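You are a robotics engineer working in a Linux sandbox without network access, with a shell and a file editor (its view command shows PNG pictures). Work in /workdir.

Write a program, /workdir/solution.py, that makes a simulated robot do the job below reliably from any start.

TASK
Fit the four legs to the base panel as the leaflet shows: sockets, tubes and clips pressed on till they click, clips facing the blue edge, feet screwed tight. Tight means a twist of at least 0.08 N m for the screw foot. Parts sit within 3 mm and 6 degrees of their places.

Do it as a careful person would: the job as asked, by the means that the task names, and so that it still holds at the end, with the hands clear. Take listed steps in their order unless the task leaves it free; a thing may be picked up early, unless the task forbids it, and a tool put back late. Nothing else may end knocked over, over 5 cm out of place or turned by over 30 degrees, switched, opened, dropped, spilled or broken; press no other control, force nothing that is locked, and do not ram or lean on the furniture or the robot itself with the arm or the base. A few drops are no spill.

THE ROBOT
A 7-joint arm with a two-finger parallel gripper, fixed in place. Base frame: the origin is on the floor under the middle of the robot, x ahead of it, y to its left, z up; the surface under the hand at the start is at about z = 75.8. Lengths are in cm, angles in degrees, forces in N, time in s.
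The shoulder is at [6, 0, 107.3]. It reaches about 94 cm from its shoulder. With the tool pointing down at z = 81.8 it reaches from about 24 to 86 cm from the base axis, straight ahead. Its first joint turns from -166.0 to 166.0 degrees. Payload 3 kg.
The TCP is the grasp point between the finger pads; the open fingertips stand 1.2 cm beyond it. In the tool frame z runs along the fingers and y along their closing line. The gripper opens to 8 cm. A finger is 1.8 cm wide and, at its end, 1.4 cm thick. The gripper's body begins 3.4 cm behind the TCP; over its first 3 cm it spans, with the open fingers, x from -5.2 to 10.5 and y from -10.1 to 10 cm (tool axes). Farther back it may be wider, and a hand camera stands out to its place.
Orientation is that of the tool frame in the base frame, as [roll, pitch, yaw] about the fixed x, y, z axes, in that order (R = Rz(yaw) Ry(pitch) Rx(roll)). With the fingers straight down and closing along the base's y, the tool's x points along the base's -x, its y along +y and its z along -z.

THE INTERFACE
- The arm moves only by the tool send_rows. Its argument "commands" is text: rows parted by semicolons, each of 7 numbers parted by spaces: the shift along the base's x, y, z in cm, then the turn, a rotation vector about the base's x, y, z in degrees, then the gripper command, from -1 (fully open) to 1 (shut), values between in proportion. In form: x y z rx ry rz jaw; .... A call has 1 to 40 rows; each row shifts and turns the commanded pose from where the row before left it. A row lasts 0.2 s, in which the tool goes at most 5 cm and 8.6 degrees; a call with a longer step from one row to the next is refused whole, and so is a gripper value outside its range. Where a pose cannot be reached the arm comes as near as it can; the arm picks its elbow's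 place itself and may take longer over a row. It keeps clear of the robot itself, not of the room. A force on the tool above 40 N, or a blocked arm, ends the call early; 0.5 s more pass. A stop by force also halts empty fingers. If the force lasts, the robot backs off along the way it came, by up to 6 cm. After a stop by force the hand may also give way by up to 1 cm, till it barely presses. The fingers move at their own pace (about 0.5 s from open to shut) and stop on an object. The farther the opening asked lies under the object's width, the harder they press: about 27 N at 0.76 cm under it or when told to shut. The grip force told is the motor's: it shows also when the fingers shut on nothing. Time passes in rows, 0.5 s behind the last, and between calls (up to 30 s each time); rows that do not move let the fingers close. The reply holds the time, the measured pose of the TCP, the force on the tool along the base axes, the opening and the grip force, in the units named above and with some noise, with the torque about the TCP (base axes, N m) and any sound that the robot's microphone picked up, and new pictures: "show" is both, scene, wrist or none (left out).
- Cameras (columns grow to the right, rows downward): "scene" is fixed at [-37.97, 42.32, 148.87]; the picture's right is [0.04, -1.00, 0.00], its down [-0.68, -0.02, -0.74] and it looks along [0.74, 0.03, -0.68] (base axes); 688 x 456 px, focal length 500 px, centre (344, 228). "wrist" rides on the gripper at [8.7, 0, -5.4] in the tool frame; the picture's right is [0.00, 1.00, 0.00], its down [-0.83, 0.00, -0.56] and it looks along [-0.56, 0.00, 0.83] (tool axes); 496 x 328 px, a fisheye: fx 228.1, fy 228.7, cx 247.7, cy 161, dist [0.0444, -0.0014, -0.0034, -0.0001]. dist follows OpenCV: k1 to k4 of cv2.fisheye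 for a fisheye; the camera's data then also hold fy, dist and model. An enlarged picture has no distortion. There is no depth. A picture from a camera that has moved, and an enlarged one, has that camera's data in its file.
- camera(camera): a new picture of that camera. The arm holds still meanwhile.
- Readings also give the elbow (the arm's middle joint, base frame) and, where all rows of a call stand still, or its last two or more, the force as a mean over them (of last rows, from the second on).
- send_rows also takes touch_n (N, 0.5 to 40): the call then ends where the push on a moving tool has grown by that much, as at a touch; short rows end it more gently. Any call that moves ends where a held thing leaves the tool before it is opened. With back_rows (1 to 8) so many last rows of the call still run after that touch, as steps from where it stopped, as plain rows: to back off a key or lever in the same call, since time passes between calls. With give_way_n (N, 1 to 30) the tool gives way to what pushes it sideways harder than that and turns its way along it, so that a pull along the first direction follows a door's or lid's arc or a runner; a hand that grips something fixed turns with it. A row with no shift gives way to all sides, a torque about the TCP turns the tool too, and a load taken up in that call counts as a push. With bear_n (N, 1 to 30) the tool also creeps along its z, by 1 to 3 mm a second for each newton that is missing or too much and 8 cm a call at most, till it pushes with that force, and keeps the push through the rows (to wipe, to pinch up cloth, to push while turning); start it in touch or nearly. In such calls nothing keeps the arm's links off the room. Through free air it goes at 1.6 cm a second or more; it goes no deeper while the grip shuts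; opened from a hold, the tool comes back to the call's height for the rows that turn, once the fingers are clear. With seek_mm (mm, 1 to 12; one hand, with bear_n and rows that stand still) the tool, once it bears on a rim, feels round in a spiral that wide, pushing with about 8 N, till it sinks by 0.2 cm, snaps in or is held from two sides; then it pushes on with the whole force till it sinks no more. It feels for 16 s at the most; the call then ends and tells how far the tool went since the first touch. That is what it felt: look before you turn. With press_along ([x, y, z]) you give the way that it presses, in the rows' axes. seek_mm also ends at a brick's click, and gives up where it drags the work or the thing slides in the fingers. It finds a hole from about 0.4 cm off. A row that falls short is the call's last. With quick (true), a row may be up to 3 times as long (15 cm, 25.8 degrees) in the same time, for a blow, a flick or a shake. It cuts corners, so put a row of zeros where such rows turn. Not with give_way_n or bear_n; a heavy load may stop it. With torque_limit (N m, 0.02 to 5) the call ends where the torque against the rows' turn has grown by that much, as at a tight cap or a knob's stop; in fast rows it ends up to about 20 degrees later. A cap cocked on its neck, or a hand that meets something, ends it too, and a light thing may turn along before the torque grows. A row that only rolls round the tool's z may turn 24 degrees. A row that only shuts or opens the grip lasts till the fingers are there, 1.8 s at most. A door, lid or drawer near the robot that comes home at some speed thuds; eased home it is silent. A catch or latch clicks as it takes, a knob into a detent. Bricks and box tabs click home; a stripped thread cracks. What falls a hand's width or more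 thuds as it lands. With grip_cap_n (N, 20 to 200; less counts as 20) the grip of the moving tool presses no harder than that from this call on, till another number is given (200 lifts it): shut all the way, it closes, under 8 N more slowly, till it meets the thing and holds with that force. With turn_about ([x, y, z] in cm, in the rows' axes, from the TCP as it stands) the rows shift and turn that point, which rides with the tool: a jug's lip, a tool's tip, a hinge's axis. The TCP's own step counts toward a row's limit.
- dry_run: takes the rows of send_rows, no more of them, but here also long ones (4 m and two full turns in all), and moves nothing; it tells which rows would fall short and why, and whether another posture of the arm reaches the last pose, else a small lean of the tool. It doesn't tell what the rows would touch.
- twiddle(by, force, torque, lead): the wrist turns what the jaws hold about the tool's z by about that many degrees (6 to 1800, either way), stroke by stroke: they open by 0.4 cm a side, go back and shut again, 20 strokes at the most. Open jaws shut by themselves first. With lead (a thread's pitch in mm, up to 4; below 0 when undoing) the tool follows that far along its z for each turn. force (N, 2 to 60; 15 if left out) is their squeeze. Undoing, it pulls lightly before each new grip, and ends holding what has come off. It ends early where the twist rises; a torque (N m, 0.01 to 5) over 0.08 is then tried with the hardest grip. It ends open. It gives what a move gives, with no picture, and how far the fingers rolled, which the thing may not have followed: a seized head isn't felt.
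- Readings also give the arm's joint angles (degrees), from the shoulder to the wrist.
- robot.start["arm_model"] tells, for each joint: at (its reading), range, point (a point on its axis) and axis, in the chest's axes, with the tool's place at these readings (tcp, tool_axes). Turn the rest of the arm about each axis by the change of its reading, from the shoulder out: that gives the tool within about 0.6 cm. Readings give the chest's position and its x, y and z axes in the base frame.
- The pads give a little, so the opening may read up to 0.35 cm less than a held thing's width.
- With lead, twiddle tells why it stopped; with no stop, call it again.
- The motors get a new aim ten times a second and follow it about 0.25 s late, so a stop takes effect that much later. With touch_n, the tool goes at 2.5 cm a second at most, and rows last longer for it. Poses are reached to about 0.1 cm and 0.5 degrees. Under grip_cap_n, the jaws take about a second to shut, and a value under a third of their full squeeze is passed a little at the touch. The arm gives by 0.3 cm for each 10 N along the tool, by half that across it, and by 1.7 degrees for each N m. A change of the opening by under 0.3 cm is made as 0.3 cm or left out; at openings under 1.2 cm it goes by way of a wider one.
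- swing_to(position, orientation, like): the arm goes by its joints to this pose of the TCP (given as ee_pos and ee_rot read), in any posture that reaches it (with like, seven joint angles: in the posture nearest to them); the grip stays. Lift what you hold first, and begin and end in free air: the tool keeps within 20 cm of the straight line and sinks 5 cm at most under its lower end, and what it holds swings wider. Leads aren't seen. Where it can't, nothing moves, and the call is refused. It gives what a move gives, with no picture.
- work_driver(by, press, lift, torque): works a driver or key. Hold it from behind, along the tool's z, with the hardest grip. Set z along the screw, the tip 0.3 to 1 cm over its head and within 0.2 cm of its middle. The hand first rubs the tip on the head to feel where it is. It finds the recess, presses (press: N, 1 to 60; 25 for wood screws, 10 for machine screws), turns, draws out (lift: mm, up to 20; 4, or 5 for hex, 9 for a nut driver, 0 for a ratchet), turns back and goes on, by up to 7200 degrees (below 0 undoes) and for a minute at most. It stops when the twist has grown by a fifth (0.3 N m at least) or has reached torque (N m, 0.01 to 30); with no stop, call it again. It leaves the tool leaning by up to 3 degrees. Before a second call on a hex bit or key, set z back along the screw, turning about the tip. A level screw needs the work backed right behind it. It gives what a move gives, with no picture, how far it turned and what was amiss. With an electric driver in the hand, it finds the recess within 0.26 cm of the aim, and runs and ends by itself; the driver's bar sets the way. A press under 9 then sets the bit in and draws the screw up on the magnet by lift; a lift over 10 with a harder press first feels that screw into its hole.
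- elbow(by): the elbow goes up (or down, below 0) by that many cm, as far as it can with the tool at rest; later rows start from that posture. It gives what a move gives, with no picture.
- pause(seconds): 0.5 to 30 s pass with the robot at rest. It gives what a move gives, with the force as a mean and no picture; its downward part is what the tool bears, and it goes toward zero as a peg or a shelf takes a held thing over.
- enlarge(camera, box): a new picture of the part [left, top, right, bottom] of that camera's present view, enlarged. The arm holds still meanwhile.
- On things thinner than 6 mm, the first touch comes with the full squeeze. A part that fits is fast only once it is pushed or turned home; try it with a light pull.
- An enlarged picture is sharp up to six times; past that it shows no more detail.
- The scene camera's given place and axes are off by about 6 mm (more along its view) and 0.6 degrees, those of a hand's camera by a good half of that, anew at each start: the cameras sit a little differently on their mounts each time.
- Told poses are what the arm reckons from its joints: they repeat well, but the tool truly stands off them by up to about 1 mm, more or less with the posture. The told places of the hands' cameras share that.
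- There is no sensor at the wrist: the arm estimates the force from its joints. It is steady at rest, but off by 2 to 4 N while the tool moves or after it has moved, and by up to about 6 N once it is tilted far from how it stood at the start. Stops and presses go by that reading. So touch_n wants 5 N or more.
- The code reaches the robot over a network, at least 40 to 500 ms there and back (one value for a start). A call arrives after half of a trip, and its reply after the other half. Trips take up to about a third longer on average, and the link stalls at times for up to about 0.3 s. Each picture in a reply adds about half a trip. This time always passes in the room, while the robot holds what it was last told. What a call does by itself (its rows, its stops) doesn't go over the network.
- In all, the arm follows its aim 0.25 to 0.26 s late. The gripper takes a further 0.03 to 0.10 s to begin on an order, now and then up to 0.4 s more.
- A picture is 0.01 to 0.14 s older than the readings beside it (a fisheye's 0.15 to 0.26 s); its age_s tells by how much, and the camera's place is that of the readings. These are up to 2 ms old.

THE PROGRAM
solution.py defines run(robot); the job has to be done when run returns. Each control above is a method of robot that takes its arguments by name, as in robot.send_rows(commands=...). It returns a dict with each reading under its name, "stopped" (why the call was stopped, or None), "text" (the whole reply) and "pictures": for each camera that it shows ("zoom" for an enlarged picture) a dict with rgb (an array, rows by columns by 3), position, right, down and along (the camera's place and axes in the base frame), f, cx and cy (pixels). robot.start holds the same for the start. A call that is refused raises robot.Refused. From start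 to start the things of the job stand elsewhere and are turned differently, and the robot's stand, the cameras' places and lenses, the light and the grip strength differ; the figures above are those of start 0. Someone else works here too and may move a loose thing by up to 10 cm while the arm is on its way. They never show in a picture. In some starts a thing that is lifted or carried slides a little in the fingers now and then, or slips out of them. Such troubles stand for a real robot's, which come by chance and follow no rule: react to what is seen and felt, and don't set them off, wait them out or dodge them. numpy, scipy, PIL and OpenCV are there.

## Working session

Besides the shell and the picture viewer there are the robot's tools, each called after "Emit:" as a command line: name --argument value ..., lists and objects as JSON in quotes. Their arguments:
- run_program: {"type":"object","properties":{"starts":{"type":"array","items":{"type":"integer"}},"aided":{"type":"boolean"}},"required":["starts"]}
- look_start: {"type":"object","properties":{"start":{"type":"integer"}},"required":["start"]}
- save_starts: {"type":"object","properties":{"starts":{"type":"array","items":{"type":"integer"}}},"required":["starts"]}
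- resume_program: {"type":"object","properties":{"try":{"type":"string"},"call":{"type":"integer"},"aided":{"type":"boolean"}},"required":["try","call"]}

Start 0 reads:
clock: 0.0
ee_pos: [41.34, 37.74, 100.03]
ee_rot: [180.0, 0.0, -180.0]
force: [0.0, 0.0, 0.0]
ft_torque: [0.0, 0.0, 0.0]
gripper_width: 7.99
grip_force: 0.0
joint angles: [46.8, -0.3, 0.0, 130.0, 0.0, 50.3, 46.9]
elbow: [11.49, 5.92, 138.9]
chest position: [-0.01, 0.01, 107.29]
chest axes: [[1.0, 0.0, 0.0], [0.0, 1.0, 0.0], [0.0, 0.0, 1.0]]
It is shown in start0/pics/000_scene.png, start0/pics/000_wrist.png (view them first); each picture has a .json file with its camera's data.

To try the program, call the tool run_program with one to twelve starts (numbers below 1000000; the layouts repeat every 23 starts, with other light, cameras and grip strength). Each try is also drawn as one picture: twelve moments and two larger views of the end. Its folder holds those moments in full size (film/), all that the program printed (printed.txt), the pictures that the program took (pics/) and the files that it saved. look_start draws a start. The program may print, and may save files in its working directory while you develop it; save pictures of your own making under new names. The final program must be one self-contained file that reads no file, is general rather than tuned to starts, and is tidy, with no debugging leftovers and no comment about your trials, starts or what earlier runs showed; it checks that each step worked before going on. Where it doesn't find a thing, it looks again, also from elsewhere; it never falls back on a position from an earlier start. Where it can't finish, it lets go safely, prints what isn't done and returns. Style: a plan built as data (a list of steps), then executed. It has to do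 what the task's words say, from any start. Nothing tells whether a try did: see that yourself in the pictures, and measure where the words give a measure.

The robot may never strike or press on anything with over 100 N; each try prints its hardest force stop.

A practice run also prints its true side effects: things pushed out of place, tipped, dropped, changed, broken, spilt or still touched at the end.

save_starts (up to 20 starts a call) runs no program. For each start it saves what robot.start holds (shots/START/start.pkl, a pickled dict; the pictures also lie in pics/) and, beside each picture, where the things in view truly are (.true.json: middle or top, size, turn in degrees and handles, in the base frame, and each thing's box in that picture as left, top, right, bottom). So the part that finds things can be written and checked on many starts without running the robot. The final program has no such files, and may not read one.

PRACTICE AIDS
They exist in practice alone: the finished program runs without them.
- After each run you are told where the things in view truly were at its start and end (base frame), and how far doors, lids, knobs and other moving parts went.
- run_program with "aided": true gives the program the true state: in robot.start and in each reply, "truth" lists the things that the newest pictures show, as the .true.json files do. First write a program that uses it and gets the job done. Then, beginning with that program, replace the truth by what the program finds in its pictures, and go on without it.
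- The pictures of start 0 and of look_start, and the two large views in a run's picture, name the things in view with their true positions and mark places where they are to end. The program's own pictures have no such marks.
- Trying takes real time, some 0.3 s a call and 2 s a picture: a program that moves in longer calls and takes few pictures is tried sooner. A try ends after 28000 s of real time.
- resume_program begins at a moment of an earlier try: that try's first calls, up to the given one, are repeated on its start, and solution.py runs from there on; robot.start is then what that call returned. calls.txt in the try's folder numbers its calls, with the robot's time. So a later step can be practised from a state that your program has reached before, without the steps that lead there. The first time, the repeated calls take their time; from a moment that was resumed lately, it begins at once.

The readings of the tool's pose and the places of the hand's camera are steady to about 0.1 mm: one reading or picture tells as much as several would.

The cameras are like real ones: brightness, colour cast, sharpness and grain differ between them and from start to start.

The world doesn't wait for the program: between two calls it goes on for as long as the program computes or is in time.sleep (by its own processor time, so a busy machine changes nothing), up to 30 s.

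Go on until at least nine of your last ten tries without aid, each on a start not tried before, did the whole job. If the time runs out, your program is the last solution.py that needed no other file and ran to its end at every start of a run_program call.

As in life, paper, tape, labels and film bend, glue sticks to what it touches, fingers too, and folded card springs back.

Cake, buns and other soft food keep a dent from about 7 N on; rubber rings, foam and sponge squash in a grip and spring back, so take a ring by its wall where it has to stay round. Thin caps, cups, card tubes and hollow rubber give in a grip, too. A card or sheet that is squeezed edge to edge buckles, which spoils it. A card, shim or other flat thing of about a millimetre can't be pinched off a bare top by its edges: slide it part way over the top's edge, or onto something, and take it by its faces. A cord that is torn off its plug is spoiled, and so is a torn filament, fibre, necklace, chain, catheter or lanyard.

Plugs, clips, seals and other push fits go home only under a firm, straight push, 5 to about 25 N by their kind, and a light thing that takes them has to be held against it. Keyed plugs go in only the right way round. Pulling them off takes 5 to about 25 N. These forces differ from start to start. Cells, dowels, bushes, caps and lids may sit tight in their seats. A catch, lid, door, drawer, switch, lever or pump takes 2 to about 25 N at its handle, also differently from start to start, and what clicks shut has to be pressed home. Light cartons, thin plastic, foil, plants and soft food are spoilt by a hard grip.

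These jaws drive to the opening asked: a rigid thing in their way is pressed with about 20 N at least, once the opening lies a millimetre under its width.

```bash
cd /workdir; ls -laR . | head -50; cat start0/pics/*.json; nproc; free -g; python3 -c "import cv2, scipy, numpy; print(cv2.__version__, scipy.__version__, numpy.__version__)"
```

```text
.:
total 16
drwxr-xr-x  4 agent agent 4096 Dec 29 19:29 .
drwxr-xr-x 22 root  root  4096 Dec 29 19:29 ..
drwxr-xr-x  2 agent agent 4096 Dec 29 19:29 pics
drwxr-xr-x  3 agent agent 4096 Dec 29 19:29 start0

./pics:
total 8
drwxr-xr-x 2 agent agent 4096 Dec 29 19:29 .
drwxr-xr-x 4 agent agent 4096 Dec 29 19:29 ..

./start0:
total 12
drwxr-xr-x 3 agent agent 4096 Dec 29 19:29 .
drwxr-xr-x 4 agent agent 4096 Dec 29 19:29 ..
drwxr-xr-x 2 agent agent 4096 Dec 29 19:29 pics

./start0/pics:
total 664
drwxr-xr-x 2 agent agent   4096 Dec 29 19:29 .
drwxr-xr-x 3 agent agent   4096 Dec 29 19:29 ..
-rw-r--r-- 1 agent agent    195 Jan  1  1970 000_scene.json
-rw-r--r-- 1 agent agent 438141 Jan  1  1970 000_scene.png
-rw-r--r-- 1 agent agent    269 Jan  1  1970 000_wrist.json
-rw-r--r-- 1 agent agent 224460 Jan  1  1970 000_wrist.png
{"position": [-37.97, 42.32, 148.87], "right": [0.0366, -0.9993, 0.0], "down": [-0.6755, -0.0247, -0.737], "along": [0.7365, 0.027, -0.6759], "f": 499.9, "cx": 344.0, "cy": 228.0, "age_s": 0.056}{"position": [32.68, 37.72, 105.39], "right": [-0.0014, 1.0, 0.0005], "down": [0.8272, 0.0008, 0.562], "along": [0.562, 0.0012, -0.8272], "f": 228.1, "cx": 247.7, "cy": 161.0, "fy": 228.7, "dist": [0.0444, -0.0014, -0.0034, -0.0001], "model": "fisheye", "age_s": 0.158}2
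               total        used        free      shared  buff/cache   available
Mem:               3           0           3           0           0           3
Swap:              0           0           0
4.12.0 1.16.1 2.3.5
```

View /workdir/start0/pics/000_scene.png

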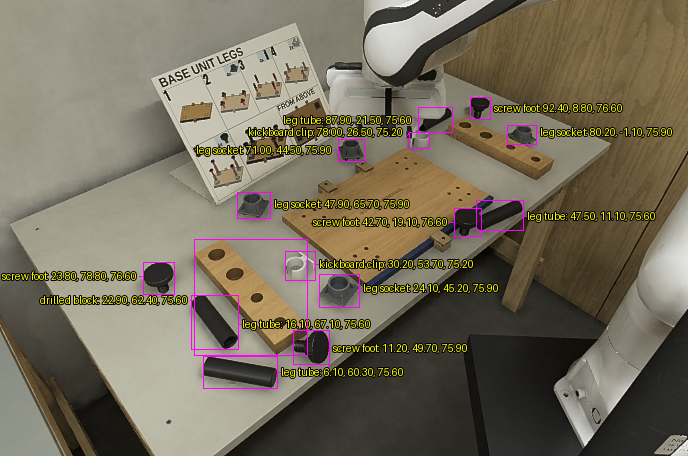

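View /workdir/start0/pics/000_wrist.png

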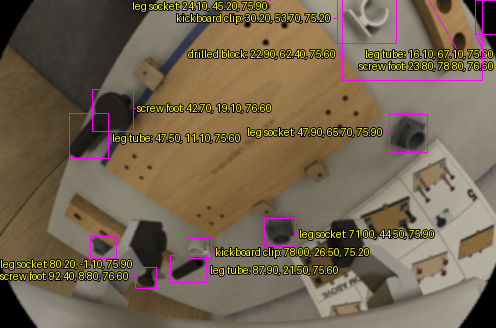

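Emit:
save_starts --starts '[0,1,2,3,4,5,6,7,8,9,10,11,12,13,14,15,16,17,18,19]'

```text
shots/0: start.pkl, pics/000_scene.true.json, pics/000_wrist.true.json
shots/1: start.pkl, pics/000_scene.true.json, pics/000_wrist.true.json
shots/2: start.pkl, pics/000_scene.true.json, pics/000_wrist.true.json
shots/3: start.pkl, pics/000_scene.true.json, pics/000_wrist.true.json
shots/4: start.pkl, pics/000_scene.true.json, pics/000_wrist.true.json
shots/5: start.pkl, pics/000_scene.true.json, pics/000_wrist.true.json
shots/6: start.pkl, pics/000_scene.true.json, pics/000_wrist.true.json
shots/7: start.pkl, pics/000_scene.true.json, pics/000_wrist.true.json
shots/8: start.pkl, pics/000_scene.true.json, pics/000_wrist.true.json
shots/9: start.pkl, pics/000_scene.true.json, pics/000_wrist.true.json
shots/10: start.pkl, pics/000_scene.true.json, pics/000_wrist.true.json
shots/11: start.pkl, pics/000_scene.true.json, pics/000_wrist.true.json
shots/12: start.pkl, pics/000_scene.true.json, pics/000_wrist.true.json
shots/13: start.pkl, pics/000_scene.true.json, pics/000_wrist.true.json
shots/14: start.pkl, pics/000_scene.true.json, pics/000_wrist.true.json
shots/15: start.pkl, pics/000_scene.true.json, pics/000_wrist.true.json
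shots/16: start.pkl, pics/000_scene.true.json, pics/000_wrist.true.json
shots/17: start.pkl, pics/000_scene.true.json, pics/000_wrist.true.json
shots/18: start.pkl, pics/000_scene.true.json, pics/000_wrist.true.json
shots/19: start.pkl, pics/000_scene.true.json, pics/000_wrist.true.json
```

```bash
cd /workdir; cat > solution.py <<'E'
import numpy as np
from PIL import Image
def run(robot):
    print({k:v for k,v in robot.start.items() if k!='pictures'})
    for i,b in enumerate([[140,10,350,210],[150,60,250,140],[230,20,330,120],[170,120,270,210],[235,85,335,175],[270,140,500,290],[130,230,370,400],[400,90,570,240]]):
        r=robot.enlarge(camera='scene',box=b)
        Image.fromarray(r['pictures']['zoom']['rgb']).save(f'z{i}.png')
        print(r['text'])
        print({k:v for k,v in r['pictures']['zoom'].items() if k!='rgb'})
E
```

```text
(no output)
```

Emit:
run_program --starts '[0]' --aided true

```text
start 0: the program ran to its end; ended at 3 s after 8 calls; force stops 0; side effects: none; picture: runs/002_start0/film.png
truly, at the start (base frame, cm): leg socket middle [24.1, 45.2, 75.9], turned 61.0 degrees; leg socket middle [80.2, -1.1, 75.9], turned -65.0 degrees; leg socket middle [47.9, 65.7, 75.9], turned 77.0 degrees; leg socket middle [71.0, 44.5, 75.9], turned 104.0 degrees; leg tube middle [16.1, 67.1, 75.6], turned 42.0 degrees; leg tube middle [47.5, 11.1, 75.6], turned -146.0 degrees; leg tube middle [6.1, 60.3, 75.6], turned 82.0 degrees; leg tube middle [87.9, 21.5, 75.6], turned -45.0 degrees; kickboard clip middle [30.2, 53.7, 75.2], turned 48.0 degrees; kickboard clip middle [78.0, 26.5, 75.2], turned -180.0 degrees; screw foot middle [23.8, 78.8, 76.6], turned -54.0 degrees; screw foot middle [92.4, 8.8, 76.6], turned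 -131.0 degrees; screw foot middle [11.2, 49.7, 75.9], turned -3.0 degrees; screw foot middle [42.7, 19.1, 76.6], turned -165.0 degrees; drilled block middle [22.9, 62.4, 75.6], turned -47.0 degrees
truly, at the end (base frame, cm): leg socket middle [24.1, 45.2, 75.9], turned 61.0 degrees; leg socket middle [80.2, -1.1, 75.9], turned -65.0 degrees; leg socket middle [47.9, 65.7, 75.9], turned 77.0 degrees; leg socket middle [71.0, 44.5, 75.9], turned 104.0 degrees; leg tube middle [16.1, 67.1, 75.6], turned 42.0 degrees; leg tube middle [47.5, 11.1, 75.6], turned -146.0 degrees; leg tube middle [6.1, 60.3, 75.6], turned 82.0 degrees; leg tube middle [87.9, 21.5, 75.6], turned -45.0 degrees; kickboard clip middle [30.2, 53.7, 75.2], turned 48.0 degrees; kickboard clip middle [78.0, 26.5, 75.2], turned -180.0 degrees; screw foot middle [23.8, 78.8, 76.6], turned -54.0 degrees; screw foot middle [92.4, 8.8, 76.6], turned -131.0 degrees; screw foot middle [11.2, 49.7, 75.9], turned -3.0 degrees; screw foot middle [42.7, 19.1, 76.6], turned -165.0 degrees; drilled block middle [22.9, 62.4, 75.6], turned -47.0 degrees
, 0.5611, -0.6393], [-0.7297, 0.6838, 0.0], [-0.0002, -0.0002, -1.0]], 'slides': [False, False, False, False, False, False, False], 'tcp': [41.35, 37.73, -7.27], 'tool_axes': [[-1.0, -0.0001, 0.0002], [-0.0001, 1.0, -0.0002], [-0.0002, -0.0002, -1.0]]}}
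2.28 times; it has an f, cx and cy of its own
{'position': array([-37.97,  42.32, 148.87]), 'right': array([ 0.0366, -0.9993,  0.    ]), 'down': array([-0.6755, -0.0247, -0.737 ]), 'along': array([ 0.7365,  0.027 , -0.6759]), 'f': 1139.9, 'cx': 569.7, 'cy': 497.0, 'age_s': 0.069}
5.70 times; it has an f, cx and cy of its own
{'position': array([-37.97,  42.32, 148.87]), 'right': array([ 0.0366, -0.9993,  0.    ]), 'down': array([-0.6755, -0.0247, -0.737 ]), 'along': array([ 0.7365,  0.027 , -0.6759]), 'f': 2849.7, 'cx': 1164.8, 'cy': 957.6, 'age_s': 0.096}
4.56 times; it has an f, cx and cy of its own
{'position': array([-37.97,  42.32, 148.87]), 'right': array([ 0.0366, -0.9993,  0.    ]), 'down': array([-0.6755, -0.0247, -0.737 ]), 'along': array([ 0.7365,  0.027 , -0.6759]), 'f': 2279.7, 'cx': 635.8, 'cy': 948.5, 'age_s': 0.046}
5.07 times; it has an f, cx and cy of its own
{'position': array([-37.97,  42.32, 148.87]), 'right': array([ 0.0366, -0.9993,  0.    ]), 'down': array([-0.6755, -0.0247, -0.737 ]), 'along': array([ 0.7365,  0.027 , -0.6759]), 'f': 2533.0, 'cx': 972.3, 'cy': 547.2, 'age_s': 0.063}
5.07 times; it has an f, cx and cy of its own
{'position': array([-37.97,  42.32, 148.87]), 'right': array([ 0.0366, -0.9993,  0.    ]), 'down': array([-0.6755, -0.0247, -0.737 ]), 'along': array([ 0.7365,  0.027 , -0.6759]), 'f': 2533.0, 'cx': 642.9, 'cy': 724.5, 'age_s': 0.09}
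2.99 times; it has an f, cx and cy of its own
{'position': array([-37.97,  42.32, 148.87]), 'right': array([ 0.0366, -0.9993,  0.    ]), 'down': array([-0.6755, -0.0247, -0.737 ]), 'along': array([ 0.7365,  0.027 , -0.6759]), 'f': 1495.5, 'cx': 221.4, 'cy': 266.9, 'age_s': 0.05}
2.68 times; it has an f, cx and cy of its own
{'position': array([-37.97,  42.32, 148.87]), 'right': array([ 0.0366, -0.9993,  0.    ]), 'down': array([-0.6755, -0.0247, -0.737 ]), 'along': array([ 0.7365,  0.027 , -0.6759]), 'f': 1341.0, 'cx': 596.1, 'cy': -5.4, 'age_s': 0.041}
3.04 times; it has an f, cx and cy of its own
{'position': array([-37.97,  42.32, 148.87]), 'right': array([ 0.0366, -0.9993,  0.    ]), 'down': array([-0.6755, -0.0247, -0.737 ]), 'along': array([ 0.7365,  0.027 , -0.6759]), 'f': 1519.8, 'cx': -84.6, 'cy': 419.5, 'age_s': 0.068}
```

```bash
cd /workdir; ls -R runs | head -50; cat runs/002_start0/printed.txt | head -5; cat shots/0/pics/000_scene.true.json; cat runs/002_start0/calls.txt
```

```text
runs:
002_start0

runs/002_start0:
calls.txt
film
film.png
pics
printed.txt
solution.py
z0.png
z1.png
z2.png
z3.png
z4.png
z5.png
z6.png
z7.png

runs/002_start0/film:
00_0s.png
01_0s.png
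02_0s.png
03_0s.png
04_0s.png
05_0s.png
06_3s.png
07_3s.png
08_3s.png
09_3s.png
10_3s.png
11_3s.png

runs/002_start0/pics:
000_scene.json
000_scene.png
000_wrist.json
000_wrist.png
001_zoom.json
001_zoom.png
002_zoom.json
002_zoom.png
003_zoom.json
003_zoom.png
004_zoom.json
004_zoom.png
005_zoom.json
005_zoom.png
006_zoom.json
006_zoom.png
{'stopped': None, 'text': 'clock: 0.0\nee_pos: [41.34, 37.74, 100.03]\nee_rot: [180.0, 0.0, -180.0]\nforce: [0.0, 0.0, 0.0]\nft_torque: [0.0, 0.0, 0.0]\ngripper_width: 7.99\ngrip_force: 0.0\njoint angles: [46.8, -0.3, 0.0, 130.0, 0.0, 50.3, 46.9]\nelbow: [11.49, 5.92, 138.9]\nchest position: [-0.01, 0.01, 107.29]\nchest axes: [[1.0, 0.0, 0.0], [0.0, 1.0, 0.0], [0.0, 0.0, 1.0]]', 'clock': 0.0, 'ee_pos': [41.34, 37.74, 100.03], 'ee_rot': [180.0, 0.0, -180.0], 'force': [0.0, 0.0, 0.0], 'ft_torque': [0.0, 0.0, 0.0], 'gripper_width': 7.99, 'grip_force': 0.0, 'joint angles': [46.8, -0.3, 0.0, 130.0, 0.0, 50.3, 46.9], 'elbow': [11.49, 5.92, 138.9], 'chest position': [-0.01, 0.01, 107.29], 'chest axes': [[1.0, 0.0, 0.0], [0.0, 1.0, 0.0], [0.0, 0.0, 1.0]], 'truth': [{'name': 'leg socket', 'centre': [24.1, 45.2, 75.9], 'size': [5.6, 5.6, 3.9], 'yaw': 61.0, 'tilt': 0, 'foot_top_z': [74.0, 77.9]}, {'name': 'leg socket', 'centre': [80.2, -1.1, 75.9], 'size': [5.6, 5.6, 3.9], 'yaw': -65.0, 'tilt': 0, 'foot_top_z': [74.0, 77.9]}, {'name': 'leg socket', 'centre': [47.9, 65.7, 75.9], 'size': [5.6, 5.6, 3.9], 'yaw': 77.0, 'tilt': 0, 'foot_top_z': [74.0, 77.9]}, {'name': 'leg socket', 'centre': [71.0, 44.5, 75.9], 'size': [5.6, 5.6, 3.9], 'yaw': 104.0, 'tilt': 0, 'foot_top_z': [74.0, 77.9]}, {'name': 'leg tube', 'centre': [16.1, 67.1, 75.6], 'size': [3.1, 3.1, 11.5], 'yaw': 42.0, 'tilt': 90, 'foot_top_z': [74.0, 77.1]}, {'name': 'leg tube', 'centre': [47.5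, 11.1, 75.6], 'size': [3.1, 3.1, 11.5], 'yaw': -146.0, 'tilt': 90, 'foot_top_z': [73.4, 77.7]}, {'name': 'leg tube', 'centre': [6.1, 60.3, 75.6], 'size': [3.1, 3.1, 11.5], 'yaw': 82.0, 'tilt': 90, 'foot_top_z': [74.0, 77.1]}, {'name': 'leg tube', 'centre': [87.9, 21.5, 75.6], 'size': [3.1, 3.1, 11.5], 'yaw': -45.0, 'tilt': 90, 'foot_top_z': [74.0, 77.1]}, {'name': 'kickboard clip', 'centre': [30.2, 53.7, 75.2], 'size': [4.6, 4.8, 2.4], 'yaw': 48.0, 'tilt': 0, 'foot_top_z': [74.0, 76.4]}, {'name': 'kickboard clip', 'centre': [78.0, 26.5, 75.2], 'size': [4.6, 4.8, 2.4], 'yaw': -180.0, 'tilt': 0, 'foot_top_z': [74.0, 76.4]}, {'name': 'screw foot', 'centre': [23.8, 78.8, 76.6], 'size': [5.4, 5.4, 5.2], 'yaw': -54.0, 'tilt': 0, 'foot_top_z': [74.0, 79.2]}, {'name': 'screw foot', 'centre': [92.4, 8.8, 76.6], 'size': [5.4, 5.4, 5.2], 'yaw': -131.0, 'tilt': 0, 'foot_top_z': [74.0, 79.2]}, {'name': 'screw foot', 'centre': [11.2, 49.7, 75.9], 'size': [5.4, 5.4, 5.2], 'yaw': -3.0, 'tilt': 67, 'foot_top_z': [71.4, 80.3]}, {'name': 'screw foot', 'centre': [42.7, 19.1, 76.6], 'size': [5.4, 5.4, 5.2], 'yaw': -165.0, 'tilt': 0, 'foot_top_z': [74.0, 79.2]}, {'name': 'drilled block', 'centre': [22.9, 62.4, 75.6], 'size': [6.6, 28.0, 3.2], 'yaw': -47.0, 'tilt': 0, 'foot_top_z': [74.0, 77.2]}], 'arm_model': {'at': [46.84, -0.26, 0.03, 130.0, 0.0, 50.27, 46.86], 'range': [[-164.0, 164.0], [-99.0, 99.0], [-164.0, 164.0], [6.0, 174.0], [-164.0, 164.0], [-33.0, 179.0], [-209.0, 119.0]], 'point': [[6.0, 0.0, 0.0], [6.0, 0.0, 0.0], [5.9, -0.1, 31.6], [11.54, 5.92, 31.64], [35.34, 31.31, 13.43], [35.34, 31.31, 13.43], [41.35, 37.73, 2.73]], 'axis': [[0.0, 0.0, 1.0], [-0.7294, 0.6841, 0.0], [-0.0031, -0.0033, 1.0], [-0.7297, 0.6838, 0.0], [0.5258, 0.5611, -0.6393], [-0.7297, 0.6838, 0.0], [-0.0002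, -0.0002, -1.0]], 'slides': [False, False, False, False, False, False, False], 'tcp': [41.35, 37.73, -7.27], 'tool_axes': [[-1.0, -0.0001, 0.0002], [-0.0001, 1.0, -0.0002], [-0.0002, -0.0002, -1.0]]}}
2.28 times; it has an f, cx and cy of its own
{'position': array([-37.97,  42.32, 148.87]), 'right': array([ 0.0366, -0.9993,  0.    ]), 'down': array([-0.6755, -0.0247, -0.737 ]), 'along': array([ 0.7365,  0.027 , -0.6759]), 'f': 1139.9, 'cx': 569.7, 'cy': 497.0, 'age_s': 0.069}
5.70 times; it has an f, cx and cy of its own
{'position': array([-37.97,  42.32, 148.87]), 'right': array([ 0.0366, -0.9993,  0.    ]), 'down': array([-0.6755, -0.0247, -0.737 ]), 'along': array([ 0.7365,  0.027 , -0.6759]), 'f': 2849.7, 'cx': 1164.8, 'cy': 957.6, 'age_s': 0.096}
{"time_s": 0.0, "things": [{"name": "leg socket", "centre": [24.1, 45.2, 75.9], "size": [5.6, 5.6, 3.9], "yaw": 61.0, "tilt": 0, "foot_top_z": [74.0, 77.9], "box": [319, 274, 359, 307]}, {"name": "leg socket", "centre": [80.2, -1.1, 75.9], "size": [5.6, 5.6, 3.9], "yaw": -65.0, "tilt": 0, "foot_top_z": [74.0, 77.9], "box": [507, 125, 536, 144]}, {"name": "leg socket", "centre": [47.9, 65.7, 75.9], "size": [5.6, 5.6, 3.9], "yaw": 77.0, "tilt": 0, "foot_top_z": [74.0, 77.9], "box": [237, 192, 270, 218]}, {"name": "leg socket", "centre": [71.0, 44.5, 75.9], "size": [5.6, 5.6, 3.9], "yaw": 104.0, "tilt": 0, "foot_top_z": [74.0, 77.9], "box": [338, 139, 364, 161]}, {"name": "leg tube", "centre": [16.1, 67.1, 75.6], "size": [3.1, 3.1, 11.5], "yaw": 42.0, "tilt": 90, "foot_top_z": [74.0, 77.1], "box": [191, 295, 238, 349]}, {"name": "leg tube", "centre": [47.5, 11.1, 75.6], "size": [3.1, 3.1, 11.5], "yaw": -146.0, "tilt": 90, "foot_top_z": [73.4, 77.7], "box": [476, 200, 523, 230]}, {"name": "leg tube", "centre": [6.1, 60.3, 75.6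], "size": [3.1, 3.1, 11.5], "yaw": 82.0, "tilt": 90, "foot_top_z": [74.0, 77.1], "box": [203, 356, 277, 388]}, {"name": "leg tube", "centre": [87.9, 21.5, 75.6], "size": [3.1, 3.1, 11.5], "yaw": -45.0, "tilt": 90, "foot_top_z": [74.0, 77.1], "box": [418, 107, 452, 132]}, {"name": "kickboard clip", "centre": [30.2, 53.7, 75.2], "size": [4.6, 4.8, 2.4], "yaw": 48.0, "tilt": 0, "foot_top_z": [74.0, 76.4], "box": [285, 251, 315, 280]}, {"name": "kickboard clip", "centre": [78.0, 26.5, 75.2], "size": [4.6, 4.8, 2.4], "yaw": -180.0, "tilt": 0, "foot_top_z": [74.0, 76.4], "box": [409, 132, 429, 148]}, {"name": "screw foot", "centre": [23.8, 78.8, 76.6], "size": [5.4, 5.4, 5.2], "yaw": -54.0, "tilt": 0, "foot_top_z": [74.0, 79.2], "box": [143, 262, 174, 294]}, {"name": "screw foot", "centre": [92.4, 8.8, 76.6], "size": [5.4, 5.4, 5.2], "yaw": -131.0, "tilt": 0, "foot_top_z": [74.0, 79.2], "box": [470, 97, 490, 119]}, {"name": "screw foot", "centre": [11.2, 49.7, 75.9], "size": [5.4, 5.4, 5.2], "yaw": -3.0, "tilt": 67, "foot_top_z": [71.4, 80.3], "box": [293, 330, 329, 364]}, {"name": "screw foot", "centre": [42.7, 19.1, 76.6], "size": [5.4, 5.4, 5.2], "yaw": -165.0, "tilt": 0, "foot_top_z": [74.0, 79.2], "box": [454, 208, 481, 236]}, {"name": "drilled block", "centre": [22.9, 62.4, 75.6], "size": [6.6, 28.0, 3.2], "yaw": -47.0, "tilt": 0, "foot_top_z": [74.0, 77.2], "box": [194, 239, 307, 355]}]}1 0.1 s enlarge
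2 0.4 s enlarge
3 0.8 s enlarge
4 1.1 s enlarge
5 1.5 s enlarge
6 1.9 s enlarge
7 2.2 s enlarge
8 2.6 s enlarge
```

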